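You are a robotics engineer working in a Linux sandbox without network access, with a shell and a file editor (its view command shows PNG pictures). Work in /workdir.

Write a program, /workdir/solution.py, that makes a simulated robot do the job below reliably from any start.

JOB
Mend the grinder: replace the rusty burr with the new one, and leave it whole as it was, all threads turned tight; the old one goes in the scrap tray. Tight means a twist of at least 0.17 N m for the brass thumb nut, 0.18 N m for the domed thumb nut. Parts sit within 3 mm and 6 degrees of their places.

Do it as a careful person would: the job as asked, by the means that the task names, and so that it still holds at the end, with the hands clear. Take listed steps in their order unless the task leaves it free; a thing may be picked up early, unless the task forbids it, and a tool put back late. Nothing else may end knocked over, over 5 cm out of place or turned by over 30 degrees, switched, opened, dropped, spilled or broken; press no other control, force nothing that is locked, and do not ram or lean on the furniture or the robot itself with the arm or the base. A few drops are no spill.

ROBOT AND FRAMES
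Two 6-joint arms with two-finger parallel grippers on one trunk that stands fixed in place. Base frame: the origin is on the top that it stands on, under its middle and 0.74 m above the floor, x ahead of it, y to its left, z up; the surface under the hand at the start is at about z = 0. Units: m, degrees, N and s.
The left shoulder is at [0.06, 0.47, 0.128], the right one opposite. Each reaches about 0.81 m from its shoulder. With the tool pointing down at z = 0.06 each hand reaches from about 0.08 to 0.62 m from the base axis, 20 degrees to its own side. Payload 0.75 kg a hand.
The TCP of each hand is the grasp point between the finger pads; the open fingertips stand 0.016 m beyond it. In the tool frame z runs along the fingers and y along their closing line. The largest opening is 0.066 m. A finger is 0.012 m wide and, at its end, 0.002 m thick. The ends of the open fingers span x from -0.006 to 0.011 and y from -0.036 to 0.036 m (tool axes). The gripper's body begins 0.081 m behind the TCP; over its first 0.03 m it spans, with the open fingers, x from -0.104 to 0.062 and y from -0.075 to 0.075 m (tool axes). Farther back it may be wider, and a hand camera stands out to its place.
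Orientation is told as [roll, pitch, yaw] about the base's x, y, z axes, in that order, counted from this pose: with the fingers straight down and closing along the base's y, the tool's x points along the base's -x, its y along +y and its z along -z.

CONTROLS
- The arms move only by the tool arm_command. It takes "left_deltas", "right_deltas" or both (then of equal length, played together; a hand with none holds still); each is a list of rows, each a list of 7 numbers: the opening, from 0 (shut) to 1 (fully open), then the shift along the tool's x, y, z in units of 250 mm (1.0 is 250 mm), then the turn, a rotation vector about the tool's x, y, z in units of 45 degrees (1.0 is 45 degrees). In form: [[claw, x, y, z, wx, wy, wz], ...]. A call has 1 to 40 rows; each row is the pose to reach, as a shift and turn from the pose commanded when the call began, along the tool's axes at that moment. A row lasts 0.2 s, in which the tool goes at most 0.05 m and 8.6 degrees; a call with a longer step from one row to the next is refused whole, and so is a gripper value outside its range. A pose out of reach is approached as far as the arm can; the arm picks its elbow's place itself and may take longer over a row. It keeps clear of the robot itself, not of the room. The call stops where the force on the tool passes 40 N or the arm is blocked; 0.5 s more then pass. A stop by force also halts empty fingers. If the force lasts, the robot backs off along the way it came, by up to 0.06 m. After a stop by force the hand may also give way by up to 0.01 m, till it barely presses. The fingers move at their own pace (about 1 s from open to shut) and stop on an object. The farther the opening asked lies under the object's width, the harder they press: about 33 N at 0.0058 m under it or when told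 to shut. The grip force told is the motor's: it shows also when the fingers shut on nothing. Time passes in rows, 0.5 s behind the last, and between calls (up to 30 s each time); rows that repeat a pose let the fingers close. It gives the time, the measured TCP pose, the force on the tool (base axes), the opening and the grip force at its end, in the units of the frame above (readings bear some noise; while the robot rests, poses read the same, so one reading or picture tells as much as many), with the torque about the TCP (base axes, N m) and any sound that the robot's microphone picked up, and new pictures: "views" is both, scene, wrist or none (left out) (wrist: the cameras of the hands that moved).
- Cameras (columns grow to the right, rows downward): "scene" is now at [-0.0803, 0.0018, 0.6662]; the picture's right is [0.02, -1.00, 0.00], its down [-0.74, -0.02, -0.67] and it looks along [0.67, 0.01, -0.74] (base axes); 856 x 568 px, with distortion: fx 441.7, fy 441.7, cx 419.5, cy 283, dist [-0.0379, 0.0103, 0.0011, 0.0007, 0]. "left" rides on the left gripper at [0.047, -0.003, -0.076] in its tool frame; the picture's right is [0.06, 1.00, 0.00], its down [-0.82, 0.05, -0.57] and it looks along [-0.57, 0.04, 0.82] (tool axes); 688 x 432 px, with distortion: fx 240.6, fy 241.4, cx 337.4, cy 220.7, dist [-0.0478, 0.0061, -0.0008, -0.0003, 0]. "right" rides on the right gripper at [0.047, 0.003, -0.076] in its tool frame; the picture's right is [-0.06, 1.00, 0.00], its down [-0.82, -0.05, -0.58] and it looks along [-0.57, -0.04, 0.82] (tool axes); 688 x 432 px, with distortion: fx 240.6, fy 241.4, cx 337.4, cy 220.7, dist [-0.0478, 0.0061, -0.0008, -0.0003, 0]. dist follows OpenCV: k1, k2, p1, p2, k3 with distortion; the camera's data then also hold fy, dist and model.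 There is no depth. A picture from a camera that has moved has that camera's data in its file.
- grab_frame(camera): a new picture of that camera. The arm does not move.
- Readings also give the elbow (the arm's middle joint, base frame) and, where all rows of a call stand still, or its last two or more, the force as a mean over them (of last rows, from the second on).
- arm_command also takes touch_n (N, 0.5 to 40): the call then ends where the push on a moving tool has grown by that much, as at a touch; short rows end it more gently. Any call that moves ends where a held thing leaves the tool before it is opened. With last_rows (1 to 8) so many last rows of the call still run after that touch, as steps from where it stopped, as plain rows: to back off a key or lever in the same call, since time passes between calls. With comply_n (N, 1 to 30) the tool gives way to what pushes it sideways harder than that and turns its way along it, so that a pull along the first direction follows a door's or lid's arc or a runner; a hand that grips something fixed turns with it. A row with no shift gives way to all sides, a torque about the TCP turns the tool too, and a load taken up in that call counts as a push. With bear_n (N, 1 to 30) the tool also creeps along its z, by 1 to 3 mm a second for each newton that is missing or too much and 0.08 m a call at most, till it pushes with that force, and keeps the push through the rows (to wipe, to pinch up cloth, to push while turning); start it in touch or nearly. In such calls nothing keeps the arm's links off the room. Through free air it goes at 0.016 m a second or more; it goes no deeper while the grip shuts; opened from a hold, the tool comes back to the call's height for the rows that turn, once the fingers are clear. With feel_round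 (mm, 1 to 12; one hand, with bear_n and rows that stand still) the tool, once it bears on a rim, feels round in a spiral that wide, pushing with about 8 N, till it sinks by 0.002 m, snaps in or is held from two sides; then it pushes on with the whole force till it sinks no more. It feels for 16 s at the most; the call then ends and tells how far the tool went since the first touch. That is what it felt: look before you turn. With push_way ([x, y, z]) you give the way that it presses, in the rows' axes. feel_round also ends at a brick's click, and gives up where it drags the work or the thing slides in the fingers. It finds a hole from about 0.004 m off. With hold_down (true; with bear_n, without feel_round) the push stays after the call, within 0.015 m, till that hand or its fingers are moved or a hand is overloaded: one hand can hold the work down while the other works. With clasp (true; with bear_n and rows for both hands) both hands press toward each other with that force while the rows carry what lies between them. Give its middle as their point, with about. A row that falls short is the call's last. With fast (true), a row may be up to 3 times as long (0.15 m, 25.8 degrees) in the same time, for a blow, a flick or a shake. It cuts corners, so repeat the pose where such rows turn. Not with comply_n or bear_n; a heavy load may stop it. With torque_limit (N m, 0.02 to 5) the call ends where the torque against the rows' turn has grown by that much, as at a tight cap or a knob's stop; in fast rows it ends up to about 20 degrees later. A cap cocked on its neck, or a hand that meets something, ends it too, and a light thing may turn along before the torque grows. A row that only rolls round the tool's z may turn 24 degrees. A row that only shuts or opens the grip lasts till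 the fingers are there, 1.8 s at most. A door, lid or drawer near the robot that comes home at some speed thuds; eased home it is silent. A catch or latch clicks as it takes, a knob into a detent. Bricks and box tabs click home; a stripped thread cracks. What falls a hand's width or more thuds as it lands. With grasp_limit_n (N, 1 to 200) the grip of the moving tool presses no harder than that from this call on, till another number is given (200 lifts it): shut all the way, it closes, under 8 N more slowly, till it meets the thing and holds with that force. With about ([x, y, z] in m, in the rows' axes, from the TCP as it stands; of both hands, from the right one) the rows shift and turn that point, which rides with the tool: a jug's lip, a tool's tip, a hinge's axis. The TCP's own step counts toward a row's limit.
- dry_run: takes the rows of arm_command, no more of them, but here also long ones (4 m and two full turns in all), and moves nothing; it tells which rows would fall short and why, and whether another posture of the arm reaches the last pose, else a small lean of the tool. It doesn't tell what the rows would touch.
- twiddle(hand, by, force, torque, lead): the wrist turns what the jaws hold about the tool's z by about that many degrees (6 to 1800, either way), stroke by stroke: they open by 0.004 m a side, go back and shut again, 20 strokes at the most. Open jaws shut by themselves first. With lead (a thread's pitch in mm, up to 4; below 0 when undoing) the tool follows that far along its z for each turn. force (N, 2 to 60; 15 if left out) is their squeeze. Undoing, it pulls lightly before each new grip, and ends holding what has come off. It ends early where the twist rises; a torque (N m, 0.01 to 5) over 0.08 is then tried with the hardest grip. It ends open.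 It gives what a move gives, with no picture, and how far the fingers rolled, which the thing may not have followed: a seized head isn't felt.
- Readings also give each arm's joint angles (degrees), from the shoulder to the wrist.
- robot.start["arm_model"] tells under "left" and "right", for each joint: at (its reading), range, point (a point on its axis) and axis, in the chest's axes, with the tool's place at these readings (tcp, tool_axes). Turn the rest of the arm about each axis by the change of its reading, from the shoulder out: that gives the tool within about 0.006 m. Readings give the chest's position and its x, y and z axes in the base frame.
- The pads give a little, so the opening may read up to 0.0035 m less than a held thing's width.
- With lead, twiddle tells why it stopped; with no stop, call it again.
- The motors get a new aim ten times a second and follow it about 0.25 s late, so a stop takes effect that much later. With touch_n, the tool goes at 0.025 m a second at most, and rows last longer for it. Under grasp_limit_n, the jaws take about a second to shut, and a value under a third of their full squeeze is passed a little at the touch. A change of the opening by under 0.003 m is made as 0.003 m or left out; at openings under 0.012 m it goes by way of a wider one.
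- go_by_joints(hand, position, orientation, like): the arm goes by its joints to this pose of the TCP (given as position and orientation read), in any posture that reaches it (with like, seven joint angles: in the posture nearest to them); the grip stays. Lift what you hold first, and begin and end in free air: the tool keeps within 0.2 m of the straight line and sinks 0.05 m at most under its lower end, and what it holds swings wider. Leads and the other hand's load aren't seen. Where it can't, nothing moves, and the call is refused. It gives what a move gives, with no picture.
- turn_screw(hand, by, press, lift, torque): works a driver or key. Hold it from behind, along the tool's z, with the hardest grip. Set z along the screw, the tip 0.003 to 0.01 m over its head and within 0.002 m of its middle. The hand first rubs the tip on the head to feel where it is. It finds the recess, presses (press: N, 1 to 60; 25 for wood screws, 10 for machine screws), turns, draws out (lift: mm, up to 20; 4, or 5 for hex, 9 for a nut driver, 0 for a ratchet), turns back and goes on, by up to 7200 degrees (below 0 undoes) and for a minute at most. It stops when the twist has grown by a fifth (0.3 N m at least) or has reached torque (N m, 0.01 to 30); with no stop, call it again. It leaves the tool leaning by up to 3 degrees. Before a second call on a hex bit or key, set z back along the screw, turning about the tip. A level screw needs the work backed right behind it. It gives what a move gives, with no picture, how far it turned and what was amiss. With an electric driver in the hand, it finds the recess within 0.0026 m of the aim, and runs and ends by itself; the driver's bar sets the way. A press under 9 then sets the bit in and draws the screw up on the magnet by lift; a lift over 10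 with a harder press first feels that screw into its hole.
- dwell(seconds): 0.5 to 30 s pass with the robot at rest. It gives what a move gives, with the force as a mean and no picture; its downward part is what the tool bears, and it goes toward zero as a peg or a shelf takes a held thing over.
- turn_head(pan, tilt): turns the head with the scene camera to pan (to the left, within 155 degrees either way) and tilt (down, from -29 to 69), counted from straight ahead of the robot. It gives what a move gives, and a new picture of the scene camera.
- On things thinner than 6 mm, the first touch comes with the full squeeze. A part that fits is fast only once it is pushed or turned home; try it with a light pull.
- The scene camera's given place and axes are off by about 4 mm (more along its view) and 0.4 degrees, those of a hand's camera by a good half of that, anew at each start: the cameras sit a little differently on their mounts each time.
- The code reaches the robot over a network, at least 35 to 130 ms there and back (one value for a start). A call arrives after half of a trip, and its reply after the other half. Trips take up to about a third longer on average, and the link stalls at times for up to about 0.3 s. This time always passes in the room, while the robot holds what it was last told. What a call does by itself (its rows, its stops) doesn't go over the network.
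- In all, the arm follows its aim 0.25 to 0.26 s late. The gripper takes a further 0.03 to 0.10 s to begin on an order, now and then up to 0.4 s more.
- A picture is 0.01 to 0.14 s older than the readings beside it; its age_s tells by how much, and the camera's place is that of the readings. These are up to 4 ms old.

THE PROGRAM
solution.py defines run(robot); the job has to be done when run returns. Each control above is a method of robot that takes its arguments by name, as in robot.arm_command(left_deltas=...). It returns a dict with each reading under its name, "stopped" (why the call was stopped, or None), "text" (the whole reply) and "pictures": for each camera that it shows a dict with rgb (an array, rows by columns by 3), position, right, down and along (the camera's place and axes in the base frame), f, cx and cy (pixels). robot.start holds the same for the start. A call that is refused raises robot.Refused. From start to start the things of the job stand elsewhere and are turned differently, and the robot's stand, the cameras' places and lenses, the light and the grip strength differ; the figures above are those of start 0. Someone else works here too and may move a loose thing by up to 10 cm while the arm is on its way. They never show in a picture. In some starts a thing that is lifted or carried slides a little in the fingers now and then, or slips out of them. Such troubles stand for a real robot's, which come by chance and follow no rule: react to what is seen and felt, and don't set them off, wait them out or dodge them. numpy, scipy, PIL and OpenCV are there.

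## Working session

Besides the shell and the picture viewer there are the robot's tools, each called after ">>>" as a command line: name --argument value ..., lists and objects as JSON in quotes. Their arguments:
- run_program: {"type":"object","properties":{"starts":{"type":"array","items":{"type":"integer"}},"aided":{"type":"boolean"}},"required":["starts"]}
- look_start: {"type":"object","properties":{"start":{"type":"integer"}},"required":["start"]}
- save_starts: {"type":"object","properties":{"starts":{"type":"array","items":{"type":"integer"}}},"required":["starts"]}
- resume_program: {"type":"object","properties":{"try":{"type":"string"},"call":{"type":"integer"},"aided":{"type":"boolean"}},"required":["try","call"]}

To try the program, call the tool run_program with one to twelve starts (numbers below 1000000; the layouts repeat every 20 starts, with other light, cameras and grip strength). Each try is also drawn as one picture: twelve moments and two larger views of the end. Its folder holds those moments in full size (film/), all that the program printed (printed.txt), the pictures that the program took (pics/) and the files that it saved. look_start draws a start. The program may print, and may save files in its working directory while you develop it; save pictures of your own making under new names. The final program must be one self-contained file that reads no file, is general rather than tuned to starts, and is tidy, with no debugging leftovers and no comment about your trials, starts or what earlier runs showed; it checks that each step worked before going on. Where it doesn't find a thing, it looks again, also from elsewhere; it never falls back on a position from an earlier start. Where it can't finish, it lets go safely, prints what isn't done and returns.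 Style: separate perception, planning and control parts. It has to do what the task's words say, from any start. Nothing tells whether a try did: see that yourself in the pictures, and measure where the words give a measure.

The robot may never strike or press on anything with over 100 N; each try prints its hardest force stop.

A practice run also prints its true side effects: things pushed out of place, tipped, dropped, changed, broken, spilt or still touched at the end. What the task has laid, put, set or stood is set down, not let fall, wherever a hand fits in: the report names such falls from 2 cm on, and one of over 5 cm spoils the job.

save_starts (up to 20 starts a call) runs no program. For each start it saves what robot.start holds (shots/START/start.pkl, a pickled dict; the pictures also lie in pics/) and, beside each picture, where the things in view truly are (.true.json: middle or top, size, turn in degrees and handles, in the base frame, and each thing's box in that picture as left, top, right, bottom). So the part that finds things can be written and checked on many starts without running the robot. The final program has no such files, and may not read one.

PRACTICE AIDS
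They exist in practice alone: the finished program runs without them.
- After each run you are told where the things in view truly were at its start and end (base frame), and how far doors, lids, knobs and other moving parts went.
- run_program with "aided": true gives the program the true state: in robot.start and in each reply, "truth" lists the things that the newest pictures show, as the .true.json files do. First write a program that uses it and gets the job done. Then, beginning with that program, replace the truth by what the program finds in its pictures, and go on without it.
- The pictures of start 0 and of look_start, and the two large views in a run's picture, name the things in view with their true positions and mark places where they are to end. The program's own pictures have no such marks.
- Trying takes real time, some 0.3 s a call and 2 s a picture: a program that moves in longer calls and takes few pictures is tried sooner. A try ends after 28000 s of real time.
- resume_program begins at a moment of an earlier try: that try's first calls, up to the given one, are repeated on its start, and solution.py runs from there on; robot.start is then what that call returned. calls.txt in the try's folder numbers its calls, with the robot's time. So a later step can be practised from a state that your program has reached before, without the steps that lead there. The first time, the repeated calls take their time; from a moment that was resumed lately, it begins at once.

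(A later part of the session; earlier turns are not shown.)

```bash
cd /workdir/dev; wc -l p*.py; cat fin.sh mk.sh res.sh; cat p0_head.py p1_shapes.py p1b_parts.py
```

```text
   127 p0_head.py
   176 p1_shapes.py
    98 p1b_parts.py
   254 p2_fit.py
   345 p2b_world.py
    70 p3a_chain.py
   356 p3b_plan.py
   164 p4_arm.py
   690 p5_job.py
     0 parts_dev.py
  2280 total
cd /workdir/dev; cat p0_head.py p1_shapes.py p1b_parts.py p2_fit.py p2b_world.py p3a_chain.py p3b_plan.py p4_arm.py p5_job.py | sed -e :a -e '/^\n*$/{$d;N;ba' -e '}' > ../solution.py
cd /workdir/dev; cat p0_head.py p1_shapes.py p1b_parts.py p2_fit.py p2b_world.py p3a_chain.py p3b_plan.py p4_arm.py p5_job.py devlog.py "$@" > ../solution.py
cd /workdir/dev; echo "CFG=dict($1)" > e_cfg.py; sh mk.sh e_cfg.py e_res.py; cd /tmp && python -c "
import sys; sys.path.insert(0,'/workdir'); import solution; print('built')"
"""Mend a coffee grinder: strip it, swap the rusty burr for the new one, and build it up again.

Lengths are in metres and angles in degrees unless a name says otherwise; poses are 4 x 4 matrices.
"""
from contextlib import suppress
from dataclasses import dataclass, replace
from functools import cached_property, lru_cache
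from itertools import chain, product

import cv2
import numpy as np
from scipy.ndimage import maximum_filter1d
from scipy.spatial import ConvexHull, cKDTree
from scipy.spatial.transform import Rotation

# ======================================================================================
# Geometry
# ======================================================================================

UP = np.array([0.0, 0.0, 1.0])
TOOL_DOWN = np.diag([-1.0, 1.0, -1.0])
FULL_OPENING = 0.066


class Trouble(Exception):
    """A step did not work; it may be tried again after a fresh look."""


class Lost(Trouble):
    """A thing is not where it should be: in the hand, or at its last known place."""


class Impasse(Exception):
    """The job cannot be finished."""


def turn(rotvec):
    return cv2.Rodrigues(np.radians(np.asarray(rotvec, float)))[0]


def turn_of(matrix):
    return Rotation.from_matrix(matrix[:3, :3]).as_rotvec(degrees=True)


def pose(position=(0, 0, 0), axes=None):
    result = np.eye(4)
    result[:3, 3] = position
    if axes is not None:
        result[:3, :3] = axes
    return result


def upright(x, y, z, yaw=0.0):
    return pose((x, y, z), turn([0, 0, yaw]))


def shifted(frame, shift):
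    return pose(frame[:3, 3] + shift, frame[:3, :3])


def inverse(frame):
    return pose(-frame[:3, :3].T @ frame[:3, 3], frame[:3, :3].T)


def carry(frame, points):
    return np.asarray(points, float) @ frame[:3, :3].T + frame[:3, 3]


def nudged(frame, step):
    """The frame shifted by step[:3] and turned about its origin by step[3:], both in outer axes."""
    return pose(frame[:3, 3] + step[:3], turn(step[3:]) @ frame[:3, :3])


def pivot(point, rotvec):
    """The motion that turns about a point."""
    axes = turn(rotvec)
    return pose(point - axes @ point, axes)


def difference(frame, origin):
    """The step that nudges origin onto frame."""
    return np.r_[frame[:3, 3] - origin[:3, 3], turn_of(frame[:3, :3] @ origin[:3, :3].T)]


def between(start, end, pace, turn_pace=5.0):
    """Evenly spaced poses on the straight way from start to end, without the first."""
    step = difference(end, start)
    count = int(max(1, np.ceil(max(np.linalg.norm(step[:3]) / pace, np.linalg.norm(step[3:]) / turn_pace))))
    return [nudged(start, step * i / count) for i in range(1, count + 1)]


def distance_across(points, point):
    """Distance as seen from above."""
    return np.linalg.norm(np.asarray(points)[..., :2] - point[:2], axis=-1)


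def nearest_axes(matrix):
    u, _, v = np.linalg.svd(np.asarray(matrix, float))
    return u @ v


def yaw_of(frame):
    return np.degrees(np.arctan2(frame[1, 0] - frame[0, 1], frame[0, 0] + frame[1, 1]))


def tilt_of(frame):
    return np.degrees(np.arccos(np.clip(frame[2, 2], -1, 1)))


def levelled(frame):
    return upright(*frame[:3, 3], yaw_of(frame))


def wrap(angle, period=360.0):
    return (angle + period / 2) % period - period / 2


def tool_axes(yaw, lean=0.0):
    """Fingers down, turned by yaw, then leaned about their closing line toward the camera's side."""
    return turn([0, 0, yaw]) @ turn([0, -lean, 0]) @ TOOL_DOWN


def spread(shift, angle):
    """Covariance of a step from its standard deviations, each one number or three."""
    return np.diag(np.r_[np.broadcast_to(shift, 3), np.broadcast_to(angle, 3)] ** 2)


# ======================================================================================
# Shapes
# ======================================================================================
# An outline is an array of samples: point, tangent, polarity. It runs anticlockwise round what it
# bounds; the polarity is 1 where the outside is brighter, -1 where it is darker, and 0 for either.

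def segment(a, b, count, polarity=0):
    a, b = np.asarray(a, float), np.asarray(b, float)
    along = (np.arange(count)[:, None] + 0.5) / count
    return np.c_[a + along * (b - a), np.tile((b - a) / np.linalg.norm(b - a), (count, 1)), np.full(count, polarity)]


def circle(radius, z, count, polarity=0, x=0.0, y=0.0):
    angle = np.linspace(0, 2 * np.pi, count, endpoint=False)
    cos, sin, zero = np.cos(angle), np.sin(angle), np.zeros(count)
    return np.c_[x + radius * cos, y + radius * sin, zero + z, -sin, cos, zero, zero + polarity]


def rectangle(half_x, half_y, z, count, polarity=0, rounding=0.0):
    x, y = half_x - rounding, half_y - rounding
    sides = (((x, half_y), (-x, half_y)), ((-half_x, y), (-half_x, -y)), ((-x, -half_y), (x, -half_y)),
             ((half_x, -y), (half_x, y)))
    return np.vstack([segment((*a, z), (*b, z), count, polarity) for a, b in sides])


def placed(frame, outline):
    return np.c_[carry(frame, outline[:, :3]), outline[:, 3:6] @ frame[:3, :3].T, outline[:, 6:]]


class Lump:
    """A convex solid; count is the number of samples that its silhouette gives to an outline."""

    def __init__(self, corners, count=0, polarity=0):
        hull = ConvexHull(corners)
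        self.corners, self.count, self.polarity = hull.points[hull.vertices], count, polarity
        self.planes = np.unique(hull.equations.round(6) + 0.0, axis=0)
        self.faces = hull.points[hull.simplices]

    def surface(self, spacing):
        """Points that cover the faces."""
        points = []
        for face in self.faces:
            count = int(np.ceil(np.linalg.norm(face - np.roll(face, 1, 0), axis=1).max() / spacing))
            i, j = np.triu_indices(count + 1)
            points.append(np.c_[i, j - i, count - j] @ face / count)
        return np.vstack(points)

    def silhouette(self, eye):
        ahead = self.corners.mean(0) - eye
        ahead /= np.linalg.norm(ahead)
        across = np.cross(ahead, np.eye(3)[np.argmin(np.abs(ahead))])
        rays = self.corners - eye
        flat = rays @ np.array([np.cross(ahead, across), across]).T / np.maximum(rays @ ahead, 1e-3)[:, None]
        ring = cv2.convexHull((1000 * flat).astype(np.float32), returnPoints=False).ravel()
        ring = np.r_[ring, ring[0]]
        way = np.r_[0, np.cumsum(np.linalg.norm(np.diff(flat[ring], axis=0), axis=1))]
        stops = (np.arange(self.count) + 0.5) / self.count * way[-1]
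        side = np.searchsorted(way, stops) - 1
        a, b = self.corners[ring[side]], self.corners[ring[side + 1]]
        points = a + ((stops - way[side]) / (way[side + 1] - way[side]))[:, None] * (b - a)
        return np.c_[points, (b - a) / np.linalg.norm(b - a, axis=1)[:, None], np.full(self.count, self.polarity)]


def block(xs, ys, zs, count=0, polarity=0):
    """A box from its spans; a single number stands for the span from minus to plus that."""
    xs, ys = (span if np.ndim(span) else (-span, span) for span in (xs, ys))
    return Lump([(x, y, z) for x in xs for y in ys for z in zs], count, polarity)


def lathe(profile, count=0, polarity=0, x=0.0, y=0.0, sides=24):
    """A round solid from (radius, z) pairs."""
    swell = 1 + (np.pi / sides) ** 2 / 3
    return Lump(np.vstack([circle(radius * swell, z, sides, 0, x, y)[:, :3] for radius, z in profile]), count, polarity)


def wall(section, pieces):
    """A hollow round solid as wedges, from the (radius, z) corners of its section."""
    rings = np.array([circle(radius, z, pieces)[:, :3] for radius, z in section])
    return [Lump(np.vstack([rings[:, i - 1], rings[:, i]])) for i in range(pieces)]


class Shape:
    """Solid lumps that hide things and stand in the way; sharp edges, and skins that only give a silhouette."""

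    def __init__(self, lumps, edges=(), skins=()):
        self.lumps, self.edges = lumps, list(edges)
        self.skins = [lump for lump in (*lumps, *skins) if lump.count]
        self.planes = np.vstack([lump.planes for lump in lumps]).astype(np.float32)
        self.firsts = np.cumsum([0] + [len(lump.planes) for lump in lumps[:-1]])
        self.corners = np.vstack([lump.corners for lump in lumps])
        self.middle = (self.corners.min(0) + self.corners.max(0)) / 2
        self.radius = np.linalg.norm(self.corners - self.middle, axis=1).max()

    @cached_property
    def cloud(self):
        """Points that cover the solids."""
        spacing = max(0.004, self.radius / 30)
        points = np.vstack([lump.surface(spacing) for lump in self.lumps])
        return points[np.unique(np.round(points / spacing), axis=0, return_index=True)[1]]

    def outline(self, eye):
        edges = np.vstack(self.edges + [skin.silhouette(eye) for skin in self.skins])
        return edges[~self.hides(eye, edges[:, :3], -0.0004)]

    def _heights(self, points):
        return self.planes[:, :3] @ np.atleast_2d(points).astype(np.float32).T + self.planes[:, 3:]

    def hides(self, eye, points, margin=0.0005):
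        """Which points the solids, grown by margin, hide from the eye."""
        rays = points - eye
        nearest = np.clip(rays @ (self.middle - eye) / (rays * rays).sum(1), 0, 1)
        hidden = np.linalg.norm(eye + nearest[:, None] * rays - self.middle, axis=1) < self.radius + 0.002
        if hidden.any():
            a, b = self._heights(points[hidden]) - margin, self._heights(eye) - margin
            crossing = a / np.where(a == b, 1e-9, a - b)
            enter = np.maximum.reduceat(np.where(a > 0, np.where(b > 0, 2, crossing), 0), self.firsts)
            leave = np.minimum.reduceat(np.where((a <= 0) & (b > 0), crossing, 1), self.firsts)
            hidden[hidden] = (enter < leave).any(0)
        return hidden

    def clearance(self, points):
        """How far the points are outside the solids, at the least."""
        gaps = np.linalg.norm(points - self.middle, axis=1) - self.radius
        near = gaps < 0.05
        if near.any():
            gaps[near] = np.maximum.reduceat(self._heights(points[near]), self.firsts).min(0)
        return gaps


class Group:
    """Several (shape, pose) pairs that are fitted as one rigid body."""

    def __init__(self, members):
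        self.members = members

    def outline(self, eye):
        pieces = []
        for index, (shape, frame) in enumerate(self.members):
            edges = placed(frame, shape.outline(carry(inverse(frame), eye)))
            others = self.members[:index] + self.members[index + 1:]
            pieces.append(edges[~hidden_by(others, eye, edges[:, :3], -0.0002)])
        return np.vstack(pieces)


def hidden_by(members, eye, points, margin=0.0005):
    hidden = np.zeros(len(points), bool)
    for shape, frame in members:
        back = inverse(frame)
        hidden |= shape.hides(carry(back, eye), carry(back, points), margin)
    return hidden


class Fingers:
    """The outline of both fingers as the hand's camera sees them, in the tool frame."""

    def __init__(self, width):
        self.lines, self.hulls = [], []
        for side in (1, -1):
            y = side * width / 2
            front, back = np.array([0.0080, y, 0.01535]), np.array([-0.00164, y, 0.01535])
            inner = np.array([-0.0160, y + side * 0.0040, -0.024])
            outer = np.array([0.0141, y + side * 0.0146, -0.014])
            corner = front + [0, side * 0.0025, 0]
            for a, b, count in ((back + 0.04 * (inner - back), back + 1.4 * (inner - back), 30),
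                                (front + 0.15 * (back - front), back + 0.15 * (front - back), 10),
                                (corner + 1.3 * (outer - corner), corner + 0.05 * (outer - corner), 30)):
                self.lines.append(segment(a, b, count, 1) if side > 0 else segment(b, a, count, 1))
            tip = [(x, y, 0.016) for x in (0.008, -0.002) for y in (0, 0.0025)]
            tip += [(x, y, -0.040) for x in (0.019, -0.022) for y in (0.0045, 0.025)]
            root = [(x, y, z) for x in (0.027, -0.028) for y in (0.005, 0.032) for z in (-0.036, -0.056)]
            self.hulls += [(np.array(lump) + [0, width / 2, 0]) * [1, side, 1] for lump in (tip, root)]

    def outline(self, eye):
        return np.vstack(self.lines)


# Each part's frame lies at the middle of its underside; the body's x points away from its drawer.
STUDS = ((-0.057, 0.057), (0.057, -0.057))
BODY = Shape(
    [block(0.0798, 0.0798, (0.001, 0.012), 100, 1), block(0.068, 0.068, (0.012, 0.081)),
     block(0.0738, 0.0738, (0.0814, 0.0849), 140, 1), block((-0.072, -0.068), 0.044, (0.013, 0.053)),
     block((-0.089, -0.072), 0.008, (0.025, 0.041)), lathe([(0.005, 0.085), (0.005, 0.139)], 16, sides=12),
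     lathe([(0.004, 0.139), (0.003, 0.160)], sides=8), *wall([(0.025, 0.085), (0.030, 0.085), (0.028, 0.0952),
                                                             (0.026, 0.0952)], 8),
     *[lathe([(0.003, 0.085), (0.003, 0.0995)], 0, 0, x, y, 8) for x, y in STUDS]],
    [circle(0.025, 0.0956, 40, 1), circle(0.028, 0.0956, 40, -1), *[circle(0.002, 0.1, 8, -1, x, y) for x, y in STUDS]])
SEATED_HOPPER = Shape(
    [lathe([(0.011, 0.040), (0.011, 0.054)], sides=12), block(0.0055, 0.044, (0.041, 0.0465)),
     *wall([(0.031, 0.004), (0.035, 0.004), (0.047, 0.040), (0.047, 0.048), (0.045, 0.048)], 12),
     *[block(span, 0.069, (0, 0.0038)) for span in ((-0.069, -0.03), (0.03, 0.069))],
     *[block(0.03, span, (0, 0.0038)) for span in ((-0.069, -0.03), (0.03, 0.069))]],
    [circle(0.0434, 0.0484, 70, 1), circle(0.011, 0.054, 16),
     *[segment((i * 0.0057, j * 0.013, 0.0465), (i * 0.0057, j * 0.04, 0.0465), 8) for i in (1, -1) for j in (1, -1)]])
HOPPER = Shape(
    SEATED_HOPPER.lumps,
    [*SEATED_HOPPER.edges, circle(0.0062, 0.054, 12, 1), *[circle(0.004, 0.0039, 10, 0, x, y) for x, y in STUDS]],
    [block(0.069, 0.069, (0.0003, 0.0037), 110, 1)])
BRASS_NUT = Shape(
    [lathe([(0.0131, 0.0053), (0.0131, 0.016)], 44), lathe([(0.0083, 0), (0.0083, 0.0053)], 16, sides=12)],
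    [circle(0.0130, 0.016, 20), circle(0.0037, 0.016, 8, 1), circle(0.0130, 0.0053, 16), circle(0.0083, 0, 20),
     circle(0.0037, 0, 8, -1)])
DOMED_NUT = Shape(
    [lathe([(0.014, 0.005), (0.014, 0.0145), (0.0105, 0.0172), (0.006, 0.0192), (0.001, 0.020)], 56),
     lathe([(0.009, 0), (0.009, 0.005)], 20, sides=12)],
    [circle(0.014, 0.0144, 24), circle(0.014, 0.005, 20), circle(0.009, 0, 20), circle(0.0037, 0, 16, -1)])
CRANK = Shape(
    [block(0.0092, 0.0092, (0, 0.012), 20), block(0.007, (-0.089, -0.009), (0, 0.004), 50),
     lathe([(0.007, 0.006), (0.0122, 0.014), (0.0122, 0.0316), (0.008, 0.036)], 36, y=-0.0832)],
    [rectangle(0.004, 0.004, 0.012, 4, 1), rectangle(0.0092, 0.0092, 0.012, 6)])
BURR = Shape(
    [lathe([(0.0116, 0.022), (0.0116, 0.035)], 24), lathe([(0.0198, 0), (0.0198, 0.002), (0.012, 0.022)], 24)],
    [circle(0.0116, 0.035, 32), circle(0.0063, 0.035, 20, 1), circle(0.0063, 0, 16, -1)])
BOARD = Shape([block(0.16, 0.36, (-0.012, 0))], [rectangle(0.16, 0.36, 0, 40, -1)])
TRAY = Shape(
    [block(0.053, 0.043, (0, 0.003)),
     *[block(0.054, span, (0, 0.021)) for span in ((-0.044, -0.0425), (0.0425, 0.044))],
     *[block(span, 0.044, (0, 0.021)) for span in ((-0.054, -0.0525), (0.0525, 0.054))]],
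    [rectangle(0.055, 0.045, 0.022, 12, -1, 0.007), rectangle(0.052, 0.042, 0.022, 12, 1, 0.007),
     rectangle(0.0505, 0.0405, 0.006, 12, -1, 0.007)])
BOARD_TOP, TRAY_FLOOR = 0.012, 0.004
# Room kept free behind the board, where the leaflet stands, and round the robot's mast and feet.
BACKDROP = Shape([Lump([(x, y, z) for x, z in ((0.19, 0), (0.23, 0.27), (0.24, 0)) for y in (-0.36, 0.36)])])
MAST = Shape([block((-0.08, 0.05), 0.04, (0, 0.4))])
FOOT = Shape([lathe([(0.11, 0), (0.11, 0.02), (0.07, 0.12)], sides=10)])


@dataclass(frozen=True, eq=False)
class Kind:
    """What is known of a sort of part."""
    shape: Shape
    tip: float              # height of the fingertips over its underside when it is gripped
    girth: float            # its width between the pads
    gate: float = 0.0       # height over its seat at which its bore meets the shaft or stud
    clear: float = 0.025    # height over its seat from which it can move sideways
    thread: float = 0.0     # length of its thread
    yaws: tuple = ()        # the ways to grip it, if it is not round
    weight: float = 0.0     # in newtons, if it is heavy enough to be felt
    falls: tuple = ()       # turns about its y after which it can also lie or lean
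    handles: tuple = ()     # points by which it is gripped then

    @property
    def opening(self):
        return self.girth + FINGER_ROOM

    @cached_property
    def rests(self):
        """The poses in which it can lie on a level top, with its middle over the origin."""
        rests = []
        for fall in (0, *self.falls):
            yaws = range(0, 360, 8) if self.yaws else range(0, 360, 20) if fall % 180 else [0]
            rests += [self.resting(turn([0, 0, yaw]) @ turn([0, fall, 0])) for yaw in yaws]
        return rests

    def resting(self, axes):
        return pose(-np.r_[(axes @ self.shape.middle)[:2], (self.shape.corners @ axes[2]).min()], axes)


PITCH = 0.001
FINGER_ROOM = 0.011
KNOB = (0.0, -0.0832, 0.022)
DOMED_KIND = Kind(DOMED_NUT, tip=0.003, girth=0.026, gate=0.009, clear=0.022, thread=0.0065,
                  falls=(90, 180), handles=((0, 0, 0.010),))
BRASS_KIND = Kind(BRASS_NUT, tip=0.003, girth=0.0235, gate=0.011, clear=0.023, thread=0.0063,
                  falls=(90, 180), handles=((0, 0, 0.0105),))
CRANK_KIND = Kind(CRANK, tip=0.0035, girth=0.0177, gate=0.021, clear=0.036, yaws=(90, -90),
                  falls=(80, -80, 180), handles=(KNOB, (0, 0, 0.006)))
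HOPPER_KIND = Kind(HOPPER, tip=0.036, girth=0.0201, gate=0.035, clear=0.088, yaws=(90, -90), weight=5.0,
                   falls=(10, 20, 30, 40, 50))
BURR_KIND = Kind(BURR, tip=0.0235, girth=0.0212, gate=0.075, clear=0.087,
                 falls=(107, 180), handles=((0, 0, 0.029), (0, 0, 0.017), (0, 0, 0.003)))
KNOB_KIND = Kind(CRANK, tip=0.017, girth=0.024)
CRANK_SAG = pose((0, 0, 0.001), turn([10, 0, 0]))       # how the crank hangs on its square without the nut
```

```bash
cd /workdir/dev; cat p2_fit.py
```

```text
# ======================================================================================
# Perception: pictures and outline fitting
# ======================================================================================

GAMMA = 2.2


class View:
    """A picture with its camera; frame is the camera's pose (right, down, along)."""

    def __init__(self, picture):
        self.rgb = np.asarray(picture["rgb"])
        self.image = cv2.GaussianBlur(self.rgb.astype(np.float32) ** GAMMA, (0, 0), 0.6) ** (1 / GAMMA)
        axes = nearest_axes(np.array([picture["right"], picture["down"], picture["along"]]).T)
        self.frame = pose(picture["position"], axes)
        self.focal = np.array([picture["f"], picture.get("fy", picture["f"])], float)
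        self.centre = np.array([picture["cx"], picture["cy"]], float)
        self.dist = np.array(picture.get("dist", np.zeros(5)), float)
        self.covered = np.zeros(self.rgb.shape[:2], bool)

    @property
    def eye(self):
        return self.frame[:3, 3]

    def project(self, points):
        local = (np.asarray(points, float) - self.eye) @ self.frame[:3, :3]
        depth = np.maximum(local[..., 2], 1e-4)
        x, y = local[..., 0] / depth, local[..., 1] / depth
        rr = np.minimum(x * x + y * y, 5.0)
        k1, k2, p1, p2, k3 = self.dist
        gain = 1 + rr * (k1 + rr * (k2 + rr * k3))
        bent = np.stack([x * gain + 2 * p1 * x * y + p2 * (rr + 2 * x * x),
                         y * gain + p1 * (rr + 2 * y * y) + 2 * p2 * x * y], -1)
        return np.clip(bent * self.focal + self.centre, -3e4, 3e4)

    def sees(self, pixels, border=4):
        height, width = self.covered.shape
        u, v = pixels[..., 0], pixels[..., 1]
        inside = (u > border) & (u < width - 1 - border) & (v > border) & (v < height - 1 - border)
        return inside & ~self.covered[np.clip(v.astype(int), 0, height - 1), np.clip(u.astype(int), 0, width - 1)]

    def sample(self, pixels):
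        pixels = pixels.astype(np.float32)
        return cv2.remap(self.image, pixels[..., 0], pixels[..., 1], cv2.INTER_CUBIC,
                         borderMode=cv2.BORDER_REPLICATE)


def visible(view, points, obstacles=()):
    """Which points lie in the picture, with neither the fingers nor a (shape, pose) of obstacles before them."""
    seen = view.sees(view.project(points)) & ((points - view.eye) @ view.frame[:3, 2] > 0.02)
    return seen & ~hidden_by(obstacles, view.eye, points)


def outline_in(view, shape, frame, obstacles):
    outline = placed(frame, shape.outline(carry(inverse(frame), view.eye)))
    return outline[visible(view, outline[:, :3], obstacles)]


class Scan:
    """What a picture shows across the samples of an outline, up to reach pixels to either side.

    slope tells how far each sample moves across for a step of the shape about its origin.
    """

    FAINT, CLEAR = 5, 25

    def __init__(self, view, outline, origin, reach):
        points, tangents, polarity = outline[:, :3], outline[:, 3:6], outline[:, 6]
        pixels = view.project(points)
        motion = np.stack([view.project(points + probe) - pixels for probe in 1e-5 * np.eye(3)], 2) / 1e-5
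        along = (motion @ tangents[..., None])[..., 0]
        along /= np.linalg.norm(along, axis=1)[:, None] + 1e-12
        normal = np.c_[-along[:, 1], along[:, 0]]
        slope = (normal[:, None] @ motion)[:, 0]
        self.slope = np.c_[slope, np.radians(np.cross(points - origin, slope))]
        self.pixels, self.normal = pixels, normal
        self.reach, self.pitch = reach, 0.25 if reach <= 3 else 0.5
        span = int(round(1 / self.pitch))
        offsets = np.arange(-reach - 1.5, reach + 1.5 + self.pitch / 2, self.pitch)
        across = pixels[:, None] + offsets[None, :, None] * normal[:, None]
        profile = np.abs(sum(view.sample(across + side * along[:, None]) for side in (-1, 0, 1))) / 3
        change, light = (values[:, span:] - values[:, :-span] for values in (profile, profile ** GAMMA))
        self.offsets = (offsets[span:] + offsets[:-span]) / 2
        self.strength = np.where(change.sum(2) * polarity[:, None] < 0, 0, np.linalg.norm(change, axis=2))
        self.light = np.linalg.norm(light, axis=2) * (self.strength > 0)

    def strongest(self):
        """The offset of the strongest edge at each sample, and how clear it is, from 0 to 1."""
        offsets, reach = self.offsets, self.reach
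        best = np.argmax(self.strength * (1 - 0.3 * np.abs(offsets) / reach) * (np.abs(offsets) < reach + 0.6), 1)
        light = self.light * (np.abs(offsets - offsets[best][:, None]) < 1.9)
        weight = np.clip(light - 0.6 * light.max(1, keepdims=True), 0, None)
        offset = (weight * offsets).sum(1) / (weight.sum(1) + 1e-9)
        strength = self.strength[np.arange(len(best)), best]
        return offset, (strength > self.FAINT) * (np.abs(offset) < reach) * strength / (strength + self.CLEAR)

    def evidence(self):
        """How much clear edge the outline lies on, less a little for all that it claims; doubled lines count once."""
        offset, clarity = self.strongest()
        apart = self.pixels[:, None] - self.pixels
        crowd = (np.abs((apart * self.normal[:, None]).sum(2)) < 1.5) & (np.linalg.norm(apart, axis=2) < 6)
        return ((clarity * np.exp(-offset ** 2 / 2) - 0.12) / crowd.sum(1)).sum()

    @cached_property
    def _nearest(self):
        peaks = (self.strength > self.FAINT) & (self.strength >= maximum_filter1d(self.strength, 5, axis=1))
        edges = np.where(peaks, self.offsets, 1e3)
        return np.take_along_axis(edges, np.abs(edges[:, None] - self.offsets[:, None]).argmin(2), 1)

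    def nearest(self, offsets):
        """The edges, however faint, that lie nearest to rows of offsets."""
        index = np.clip(np.round((offsets - self.offsets[0]) / self.pitch), 0, len(self.offsets) - 1).astype(int)
        return self._nearest[np.arange(len(self.slope)), index]


@dataclass
class Match:
    """The result of an outline fit."""
    frame: np.ndarray
    covariance: np.ndarray
    share: float = 0.0      # of the outline's samples that lie on an edge,
    count: int = 0          # their number, and
    clarity: float = 0.0    # how clear these edges are

    def worth(self):
        return self.share * self.count * self.clarity


@dataclass
class Fit:
    """Moves a shape from its expected pose, held by a prior covariance, till its outline lies on edges."""
    view: View
    shape: Shape
    expected: np.ndarray
    prior: np.ndarray
    obstacles: list = ()

    def scan(self, frame, reach):
        outline = outline_in(self.view, self.shape, frame, self.obstacles)
        return Scan(self.view, outline, frame[:3, 3], reach) if len(outline) >= 8 else None

    def refine(self, frame, reaches):
        """Draws the outline from a first guess onto the strongest edges within ever shorter reaches."""
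        stiffness = np.linalg.inv(self.prior)
        for reach in reaches:
            scan = self.scan(frame, reach)
            if scan is None:
                return Match(frame, self.prior)
            slope, (edges, clarity) = scan.slope, scan.strongest()
            drift, step = difference(frame, self.expected), np.zeros(6)
            for scale in (reach / 2, reach / 3, reach / 4, reach / 5, reach / 5):
                weight = (clarity > 0) / (1 + ((slope @ step - edges) / scale) ** 2) ** 2 / max(0.6, reach / 2) ** 2
                information = slope.T @ (slope * weight[:, None]) + stiffness
                step = np.linalg.solve(information, slope.T @ (weight * edges) - stiffness @ drift)
            frame = nudged(frame, step)
        agree = (clarity > 0) & (np.abs(slope @ step - edges) < 0.7)
        count = int(agree.sum())
        return Match(frame, np.linalg.inv(information), agree.mean(), count, clarity[agree].sum() / max(count, 1))

    def rivals(self, frame, tries=600, keep=4):
        """Poses near a fit that suit more edges, faint ones too: a strong edge may have lured the outline."""
        scan = self.scan(frame, 10)
        if scan is None:
            return []
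        slope, stiffness, drift = scan.slope, np.linalg.inv(self.prior), difference(frame, self.expected)
        squares = (slope[:, :, None] * slope[:, None]).reshape(-1, 36)
        scatter = np.linalg.inv(0.22 * squares.mean(0).reshape(6, 6) + stiffness / 4)
        steps = np.random.default_rng(0).multivariate_normal(np.zeros(6), scatter, tries)
        for scale in (3, 3, 2, 2, 1.5, 1.5, 1, 1):
            edges = scan.nearest(steps @ slope.T)
            weight = 1 / (1 + ((steps @ slope.T - edges) / scale) ** 2) ** 2 / 0.6 ** 2
            steps = np.linalg.solve((weight @ squares).reshape(-1, 6, 6) + stiffness,
                                    ((weight * edges) @ slope - stiffness @ drift)[..., None])[..., 0]
        offsets = steps @ slope.T
        scores, best = np.exp(-(offsets - scan.nearest(offsets)) ** 2).sum(1), []
        while len(best) < keep and scores.max() > 0:
            best.append(np.argmax(scores))
            scores[np.abs(offsets - offsets[best[-1]]).max(1) < 2] = 0
        return [nudged(frame, steps[index]) for index in best]

    def search(self, tries, reach=10):
        """Fits from many first guesses drawn from the prior, and gives the fit that agrees best."""
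        draws = np.random.default_rng(0).multivariate_normal(np.zeros(6), self.prior, tries)
        draws[0] = 0
        stages = [stage for stage in (10, 10, 7, 5, 3, 2) if stage <= reach]
        best = max((self.refine(nudged(self.expected, draw), stages) for draw in draws), key=Match.worth)
        best = self.refine(best.frame, (2, 1.5))
        for _ in range(2):
            rivals = self.rivals(best.frame) if best.share < 0.88 else []
            rival = max((self.refine(frame, (1.5, 1.5)) for frame in rivals), key=Match.worth, default=best)
            if rival.worth() < 1.05 * best.worth():
                break
            best = rival
        return best


def edge_maps(view, tolerance):
    """How strong an edge lies near each pixel, less the clutter round it: 16 maps by the way to the
    brighter side, then 16 for either side."""
    gx, gy = (cv2.Sobel(view.image, cv2.CV_32F, *order, scale=1 / 8) for order in ((1, 0), (0, 1)))
    whole = np.sqrt((gx * gx + gy * gy).sum(2)) + 1e-3
    floor = 2 + 2 * np.median(whole)
    kernel = cv2.getStructuringElement(cv2.MORPH_ELLIPSE, (2 * tolerance + 1,) * 2)
    maps = np.zeros((32, *whole.shape), np.float32)
    for index in range(8):
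        change = gx * np.float32(np.cos(index * np.pi / 8)) + gy * np.float32(np.sin(index * np.pi / 8))
        strength = (np.linalg.norm(change, axis=2) / whole) ** 8 * whole ** 2 / (whole ** 2 + floor ** 2)
        brighter = change.sum(2) > 0
        for slots, layer in (([index], strength * brighter), ([index + 8], strength * ~brighter),
                             ([index + 16, index + 24], strength)):
            layer = cv2.dilate(layer, kernel)
            maps[slots] = layer - 0.5 * cv2.blur(layer, (10 * tolerance + 1,) * 2)
    return maps


def detect(view, shape, rests, spots, pitch, obstacles=(), keep=8, tile=0.08, apart=40, face_on=False):
    """Tries a shape in each resting pose at each spot; gives the best distinct poses with their scores.

    With face_on, poses that show it from the edge are left out: a plate would then suit any straight line.
    """
    spots = spots[view.sees(view.project(spots), -20) & ((spots - view.eye) @ view.frame[:3, 2] > 0.04)]
    if not len(spots):
        return []
    distance = np.percentile(np.linalg.norm(spots - view.eye, axis=1), 20)
    maps = edge_maps(view, int(np.clip(round(0.5 * pitch * view.focal[0] / distance), 1, 6)))
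    height, width = view.covered.shape
    scores = np.zeros((len(spots), len(rests)))
    tiles = np.unique(np.floor(spots / tile), axis=0, return_inverse=True)[1].ravel()
    for members in (np.flatnonzero(tiles == label) for label in range(tiles.max() + 1)):
        centre = spots[members].mean(0)
        for index, rest in enumerate(rests):
            eye = carry(inverse(rest), view.eye - centre)
            if face_on and eye[2] < 0.3 * np.linalg.norm(eye):
                continue
            outline = placed(rest, shape.outline(eye))
            outline = outline[::max(1, len(outline) // 50)]
            points = centre + outline[:, :3]
            along = view.project(points + 1e-4 * outline[:, 3:6]) - view.project(points)
            way = np.round(np.arctan2(along[:, 0], -along[:, 1]) * 8 / np.pi).astype(int)
            layer = np.where(outline[:, 6] == 0, 16 + way % 16, (way + 8 * (outline[:, 6] < 0)) % 16)
            pixels = view.project(spots[members, None] + outline[:, :3]) + 0.5
            seen = view.sees(pixels)
            u, v = np.moveaxis(np.clip(pixels, 0, [width - 1, height - 1]).astype(int), -1, 0)
            scores[members, index] = (maps[layer, v, u] * seen).sum(1) / np.maximum(seen.sum(1), 0.75 * len(outline))
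    scores[hidden_by(obstacles, view.eye, spots + max(0.008, shape.radius / 3) * UP)] = 0
    found = []
    while len(found) < keep and scores.max() > 0:
        spot, index = np.unravel_index(np.argmax(scores), scores.shape)
        found.append((scores[spot, index], shifted(rests[index], spots[spot])))
        alike = [np.linalg.norm(difference(rest, rests[index])[3:]) < apart for rest in rests]
        scores[np.ix_(np.linalg.norm(spots - spots[spot], axis=1) < 0.015, alike)] = 0
    return found
```

```bash
cd /workdir/dev; cat p2b_world.py
```

```text
# ======================================================================================
# Perception: the things on the bench
# ======================================================================================

RAISED = 0.07      # what rests higher than this is on the grinder


@dataclass(eq=False)
class Thing:
    """A part of the grinder."""
    name: str
    kind: Kind
    seat: np.ndarray            # its pose in the body's frame when the grinder is whole
    frame: np.ndarray = None    # None while it is in a hand or lost
    last: np.ndarray = None     # its pose when it got lost, till it is in a hand again
    seated: bool = False        # it is on its shaft or stud
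    placed: bool = False        # it is as the job wants it in the end
    cover: "Thing" = None       # the part that has to come off before it can be seen or reached

    @property
    def buried(self):
        return self.frame is None and self.cover is not None and self.cover.seated

    @property
    def astray(self):
        return self.frame is not None and self.last is not None and not self.seated and not self.placed

    @property
    def fallen(self):
        return bool(self.kind.handles) and tilt_of(self.frame) > 30

    @property
    def raised(self):
        return self.frame[2, 3] > RAISED

    def lose(self, last):
        self.last, self.frame, self.seated, self.placed = last, None, False, False


def lattice(xs, ys, pitch, z=0.0):
    x, y = np.meshgrid(np.arange(*xs, pitch), np.arange(*ys, pitch))
    return np.c_[x.ravel(), y.ravel(), np.full(x.size, z)]


def headings(period, step):
    return [upright(0, 0, 0, yaw) for yaw in np.arange(0, period, step)]


class World:
    """Where everything is believed to be. The grinder's body is the landmark that the arms are aligned to."""

    BENCH = ((0.0, 0.60), (-0.62, 0.62))

    def __init__(self, shoulders):
        self.body, self.board, self.tray = np.eye(4), None, None
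        self.shunned = []       # (shape, pose) pairs: places that proved bad for setting a part down
        self.fixtures = [(MAST, np.eye(4))] + [(FOOT, upright(*shoulder, 0)) for shoulder in shoulders]
        self.dome = Thing("domed nut", DOMED_KIND, upright(0, 0, 0.151))
        self.crank = Thing("crank", CRANK_KIND, upright(0, 0, 0.139))
        self.nuts = [Thing(f"{place} brass nut", BRASS_KIND, upright(x, y, 0.089))
                     for place, (x, y) in zip(("front", "rear"), STUDS)]
        self.hopper = Thing("hopper", HOPPER_KIND, upright(0, 0, 0.085))
        self.old_burr = Thing("rusty burr", BURR_KIND, upright(0, 0, 0.085))
        self.new_burr = Thing("new burr", BURR_KIND, upright(0, 0, 0.085))
        self.stack = [self.dome, self.crank, *self.nuts, self.hopper]
        self.things = [*self.stack, self.old_burr, self.new_burr]
        for thing in self.things[:-1]:
            thing.frame, thing.seated, thing.placed = thing.seat, True, thing in self.stack

    def move_body(self, frame):
        for thing in self.things:
            if thing.seated:
                thing.frame = frame @ inverse(self.body) @ thing.frame
        self.body = frame

    def take_in(self, view):
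        """Learns from a picture of the bench where the grinder and its board are; tells whether both were seen."""
        body = find_grinder(view, self)
        if body is None:
            return False
        if self.board is not None:
            body = upright(*body[:3, 3], yaw_of(self.body) + wrap(yaw_of(body) - yaw_of(self.body), 90))
        self.move_body(body)
        board = find_board(view, self)
        self.board = self.board if board is None else board
        return self.board is not None

    def seat(self, thing):
        return self.body @ thing.seat

    def shape_of(self, thing):
        return SEATED_HOPPER if thing is self.hopper and thing.seated else thing.kind.shape

    def grinder(self, *skip):
        """The body and what sits on it, as (shape, pose) pairs."""
        return [(BODY, self.body)] + [(self.shape_of(thing), thing.frame) for thing in self.things
                                      if thing.seated and thing not in skip]

    def solids(self, *skip):
        """Everything that stands on the bench."""
        loose = [(thing.kind.shape, thing.frame) for thing in self.things
                 if not thing.seated and thing.frame is not None and thing not in skip]
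        return self.grinder(*skip) + loose + ([] if self.tray is None else [(TRAY, self.tray)])

    def loose_near(self, thing, within):
        """The loose parts that come close to a part, itself first."""
        tree = cKDTree(carry(thing.frame, thing.kind.shape.cloud))
        gaps = {other: tree.query(carry(other.frame, other.kind.shape.cloud))[0].min() - (other is thing)
                for other in self.things if other.frame is not None and not other.seated and not other.placed}
        return sorted((other for other in gaps if gaps[other] < within), key=gaps.get)

    def cloud(self, *skip):
        members = self.solids(*skip) + self.fixtures + [(BACKDROP, self.board)]
        return np.vstack([carry(frame, shape.cloud) for shape, frame in members])

    def on_board(self, points, inset=0.0):
        local = carry(inverse(self.board), points)
        return (np.abs(local[..., :2]) < BOARD.corners[:, :2].max(0) - inset).all(-1)

    def in_tray(self, thing):
        middle = carry(inverse(self.tray) @ thing.frame, thing.kind.shape.middle)
        return bool((np.abs(middle) < [0.045, 0.035, 0.035]).all())

    def cover_of(self, thing):
        """The part on the grinder that a lost part may have fallen into or against, or None."""
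        lost_over_it = thing.last is not None and distance_across(thing.last[:3, 3], self.body[:3, 3]) < 0.1
        covers = (self.hopper, self.old_burr, self.new_burr) if lost_over_it or thing.cover else ()
        return next((cover for cover in covers if cover.seated and thing is not self.hopper), None)

    def level(self, points, inset=0.0):
        """Height of the board or the bench under the points."""
        return np.where(self.on_board(points, inset), BOARD_TOP, 0.0)

    def floor_spots(self, pitch, near=None, within=None):
        """Places where a loose thing may rest."""
        spots = lattice(*self.BENCH, pitch)
        if near is not None:
            spots = spots[distance_across(spots, near) < within]
        spots[:, 2] = self.level(spots)
        free = carry(inverse(self.board), spots)[:, 0] < 0.2
        for shape, frame in self.fixtures + [(BODY, self.body)]:
            free &= shape.clearance(carry(inverse(frame), spots + [0, 0, 0.005])) > 0.004
        return spots[free]

    def hiding_spots(self, thing, pitch, near, within):
        """Places where a lost part may rest: also on top of the grinder, but not where another part is."""
        levels = [(0.072, 0.087), (0.04, 0.097)]
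        if self.hopper.seated:
            levels += [(0.036, 0.11), (0.06, 0.124), (0.06, 0.136)]
        top = carry(self.body, np.vstack([lattice((-half, half), (-half, half), pitch, z) for half, z in levels]))
        spots = np.vstack([self.floor_spots(pitch, near, within), top[distance_across(top, near) < within]])
        others = [carry(other.frame, other.kind.shape.cloud) for other in self.things
                  if other.frame is not None and other is not thing and self.hopper not in (other, thing)]
        return spots[cKDTree(np.vstack(others)).query(spots + 0.01 * UP)[0] > 0.008] if others else spots


def best_of(view, shape, guesses, prior, obstacles=(), reaches=(5, 3, 2, 1.5)):
    """Refines what detect gave, and ranks it by score and fit together."""
    matches = [(score, Fit(view, shape, frame, prior, obstacles).refine(frame, reaches)) for score, frame in guesses]
    return sorted(((score + 0.5 * match.share, match) for score, match in matches), key=lambda pair: -pair[0])


def find_grinder(view, world):
    """The pose of the grinder's body in a picture of the bench, or None."""
    whole = Group([(shape, inverse(world.body) @ frame) for shape, frame in world.grinder()])
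    guesses = detect(view, whole, headings(360, 10), lattice((0.12, 0.56), (-0.42, 0.42), 0.012, BOARD_TOP), 0.012,
                     tile=0.22)
    guesses += [(score, frame @ heading) for score, frame in guesses[:1] for heading in headings(360, 90)[1:]]
    prior = spread([0.008, 0.008, 0.0005], [0.1, 0.1, 5])
    matches = [match for _, match in best_of(view, whole, guesses, prior, reaches=(7, 5, 3, 2, 1.5))]
    best = max(matches, key=Match.worth, default=None)
    if best is None or best.share < 0.33 or best.count < 100:
        return None
    return upright(*best.frame[:2, 3], BOARD_TOP, yaw_of(best.frame))


def find_board(view, world):
    """The pose of the board's top, its x away from the robot, or None."""
    x, y = world.body[:2, 3]
    guesses = detect(view, BOARD, headings(180, 2), lattice((x - 0.12, x + 0.12), (y - 0.3, y + 0.3), 0.012, BOARD_TOP),
                     0.012, tile=2.0)
    ranked = best_of(view, BOARD, guesses, spread([0.01, 0.01, 0.003], [0.4, 0.4, 2]), world.grinder(), (7, 5, 3, 2))
    if not ranked or ranked[0][1].share < 0.4:
        return None
    frame = ranked[0][1].frame
    return upright(*frame[:2, 3], BOARD_TOP, wrap(yaw_of(frame), 180))


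def find_tray(view, world):
    """The pose of the scrap tray in a picture of the bench, or None."""
    guesses = detect(view, TRAY, headings(180, 10), world.floor_spots(0.008), 0.008, world.grinder(), tile=0.16)
    prior = spread([0.005, 0.005, 0.003], [0.5, 0.5, 4])
    ranked = best_of(view, TRAY, guesses, prior, world.grinder(), (7, 5, 3, 2, 1.5))
    return next((levelled(match.frame) for merit, match in ranked if merit > 0.7), None)


def leeway(kind, tilt, spin):
    """Angles by which a part may be turned about its own axes; a round part's spin does not show."""
    return [tilt, tilt, spin if kind.yaws else 0.01]


def resting_guesses(view, world, thing, near, within, apart):
    """Rough poses of a loose part, in any way that it can lie, with their scores."""
    kind = thing.kind
    pitch, rests = 0.007 if kind.yaws else 0.004, kind.rests
    if thing.last is None:
        rests = [rest for rest in rests if tilt_of(rest) < 1]
    spots = world.hiding_spots(thing, pitch, near, within)
    return detect(view, kind.shape, rests, spots, pitch, world.solids(thing), apart=apart, face_on=kind is HOPPER_KIND)


def see_resting(view, world, thing, frame, tries=1):
    tilt = 7 if frame[2, 3] > RAISED else 1 if tilt_of(frame) < 1 else 5
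    return see_part(view, thing.kind.shape, frame, 0.0035, leeway(thing.kind, tilt, 7), world.solids(thing), tries)


def part_guesses(view, world, thing, near, within):
    """Fits of a loose part with their merits, the best first."""
    matches = [(score, see_resting(view, world, thing, frame))
               for score, frame in resting_guesses(view, world, thing, near, within, 360)]
    return sorted(((score + 0.5 * match.share, match) for score, match in matches), key=lambda pair: -pair[0])


def twins(kind, frame):
    """Poses that look much the same: a nut's end for end, and the hopper's after a quarter turn."""
    if kind is HOPPER_KIND:
        return [frame @ upright(0, 0, 0, 90)]
    return [frame @ pivot(np.array(point), [0, 180, 0]) for point in kind.handles if kind.thread]


def evidence(view, world, thing, frame):
    outline = outline_in(view, thing.kind.shape, frame, world.solids(thing))
    return Scan(view, outline, frame[:3, 3], 2).evidence() if len(outline) else 0.0


def recognise(views, world, thing, point):
    """The pose of a part that close pictures from several sides show near a point, or None."""
    guesses = [guess for view in views for guess in resting_guesses(view, world, thing, point, 0.035, 25)]
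    best, most, present = None, 0.0, False
    for score, guess in guesses + [(0, twin) for _, frame in guesses for twin in twins(thing.kind, frame)]:
        matches = [see_resting(view, world, thing, guess, 5) for view in views]
        proofs = [evidence(view, world, thing, match.frame) for view, match in zip(views, matches)]
        match = matches[np.argmax(proofs)]
        if match.share > 0.5:
            present |= sum(proofs) > 20 * (1.1 - score - 0.5 * match.share)
            best, most = (match.frame, sum(proofs)) if sum(proofs) > most else (best, most)
    if present and thing is world.hopper:
        return min((best @ half for half in headings(360, 180)), key=lambda frame: -frame[:3, 0] @ thing.last[:3, 0])
    return best if present else None


def find_on_seat(view, world, thing):
    """The pose of a part that a close picture shows anywhere along its shaft or stud, or None."""
    kind, seat = thing.kind, world.seat(thing)
    best = max((see_part(view, kind.shape, shifted(seat, height * UP), [0.001, 0.001, 0.002],
                         leeway(kind, 1 if kind.thread else 5, 5), world.solids(thing), 3)
                for height in np.arange(0, kind.gate + 0.004, 0.004)), key=Match.worth)
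    return best.frame if best.share > 0.45 and best.count > 20 and best.frame[2, 3] > seat[2, 3] - 0.003 else None


def camera_mount(view, mount, width):
    """The pose of a hand's camera in the tool frame, put right by where the fingers show in its picture."""
    view.frame = mount
    match = Fit(view, Fingers(width), np.eye(4), spread(0.0025, 0.2)).search(8)
    return inverse(match.frame) @ mount if match.share > 0.5 else None


def see_tool(view, tool, doubt, landmarks, hints, obstacles, tries):
    """The true pose of the tool, from where the landmarks show in its camera's picture.

    Hints are known less exactly: they only help to tell edges apart that look alike.
    """
    def group(members):
        return Group([(shape, inverse(tool) @ frame) for shape, frame in members])

    rough = Fit(view, group(landmarks + hints), tool, doubt, obstacles).search(tries, 10 if tries > 1 else 7)
    match = Fit(view, group(landmarks), tool, doubt, obstacles + hints).refine(rough.frame, (1.5, 1.5))
    return replace(match, frame=tool @ inverse(match.frame) @ tool)


def see_part(view, shape, expected, shift, angle, obstacles, tries=1):
    """Fits a part near its expected pose; shift and angle say how far off that may be, in the part's axes."""
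    axes = np.kron(np.eye(2), expected[:3, :3])
    prior = axes @ spread(shift, angle) @ axes.T
    return Fit(view, shape, expected, prior, obstacles).search(tries, 10 if tries > 4 else 5)


def see_load(view, shape, expected, pads, has_yaw, obstacles):
    """Fits a gripped part near its expected pose; pads is the frame between the finger pads."""
    lever = np.eye(6)
    lever[:3, 3:] = np.radians(np.cross(expected[:3, 3] - pads[:3, 3], np.eye(3)))
    axes = lever @ np.kron(np.eye(2), pads[:3, :3])
    prior = axes @ spread([0.0015, 0.001, 0.002], [1.2, 2.5, 1.5]) @ axes.T
    if not has_yaw:
        spin = np.r_[0, 0, 0, expected[:3, 2]]
        prior -= 0.999 * np.outer(prior @ spin, prior @ spin) / (spin @ prior @ spin)
    return Fit(view, shape, expected, prior, obstacles).search(2, 5)


class Alignment:
    """A Kalman filter over what the joints of both arms are off by, and over the grinder's x, y and yaw."""

    JOINTS = np.array([1.2, 1.0, 1.0, 2.5, 2.5, 2.5])
    BODY = np.array([0.006, 0.006, 2.5])

    def __init__(self, world, arms):
        self.world, self.arms = world, arms
        self.doubt = np.diag(np.r_[self.JOINTS, self.JOINTS, 0, 0, 0] ** 2)
        self.seen_at = {arm.side: arm.joints for arm in arms}

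    def forget_body(self):
        self.doubt[-3:], self.doubt[:, -3:] = 0, 0
        self.doubt += np.diag(np.r_[0.2 * self.JOINTS, 0.2 * self.JOINTS, self.BODY] ** 2)

    def grown(self, arm, shoved):
        """The doubt at a new picture: greater after a long way, and much greater if the grinder was shoved."""
        travel = np.linalg.norm((arm.joints - self.seen_at[arm.side]) * [1, 1, 1, 1, 1, 0.3])
        drift = self.JOINTS * (0.12 if shoved else min(0.02 + 0.0016 * travel, 0.1))
        drifts = [drift * (other is arm) for other in self.arms] + [self.BODY * (0.55 if shoved else 0.07)]
        return self.doubt + np.diag(np.concatenate(drifts) ** 2)

    def slopes(self, arm):
        """How the tool moves against the grinder for a change of each unknown."""
        tool, jacobian = arm.chain.forward(arm.joints + arm.offsets)
        swing = np.r_[np.radians(np.cross(UP, tool[:3, 3] - self.world.body[:3, 3])), UP]
        return np.column_stack([jacobian * (other is arm) for other in self.arms] + [-np.eye(6)[:, :2], -swing])

    def pose_doubt(self, arm, doubt):
        slopes = self.slopes(arm)
        return slopes @ doubt @ slopes.T + spread(0.00005, 0.02)

    def correct(self, arm, match, doubt):
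        """Takes up the pose of a tool that a picture of the grinder gave."""
        slopes, seen = self.slopes(arm), inverse(self.world.body) @ match.frame
        gain = doubt @ slopes.T @ np.linalg.inv(self.pose_doubt(arm, doubt))
        for _ in range(3):
            change = gain @ difference(self.world.body @ seen, arm.pose)
            for other, step in zip(self.arms, change[:-3].reshape(-1, 6)):
                other.offsets = other.offsets + step
            self.world.move_body(nudged(self.world.body, np.r_[change[-3:-1], 0, 0, 0, change[-1]]))
        self.doubt = doubt - gain @ slopes @ doubt + gain @ match.covariance @ gain.T
        self.doubt = (self.doubt + self.doubt.T) / 2
        self.seen_at[arm.side] = arm.joints
```

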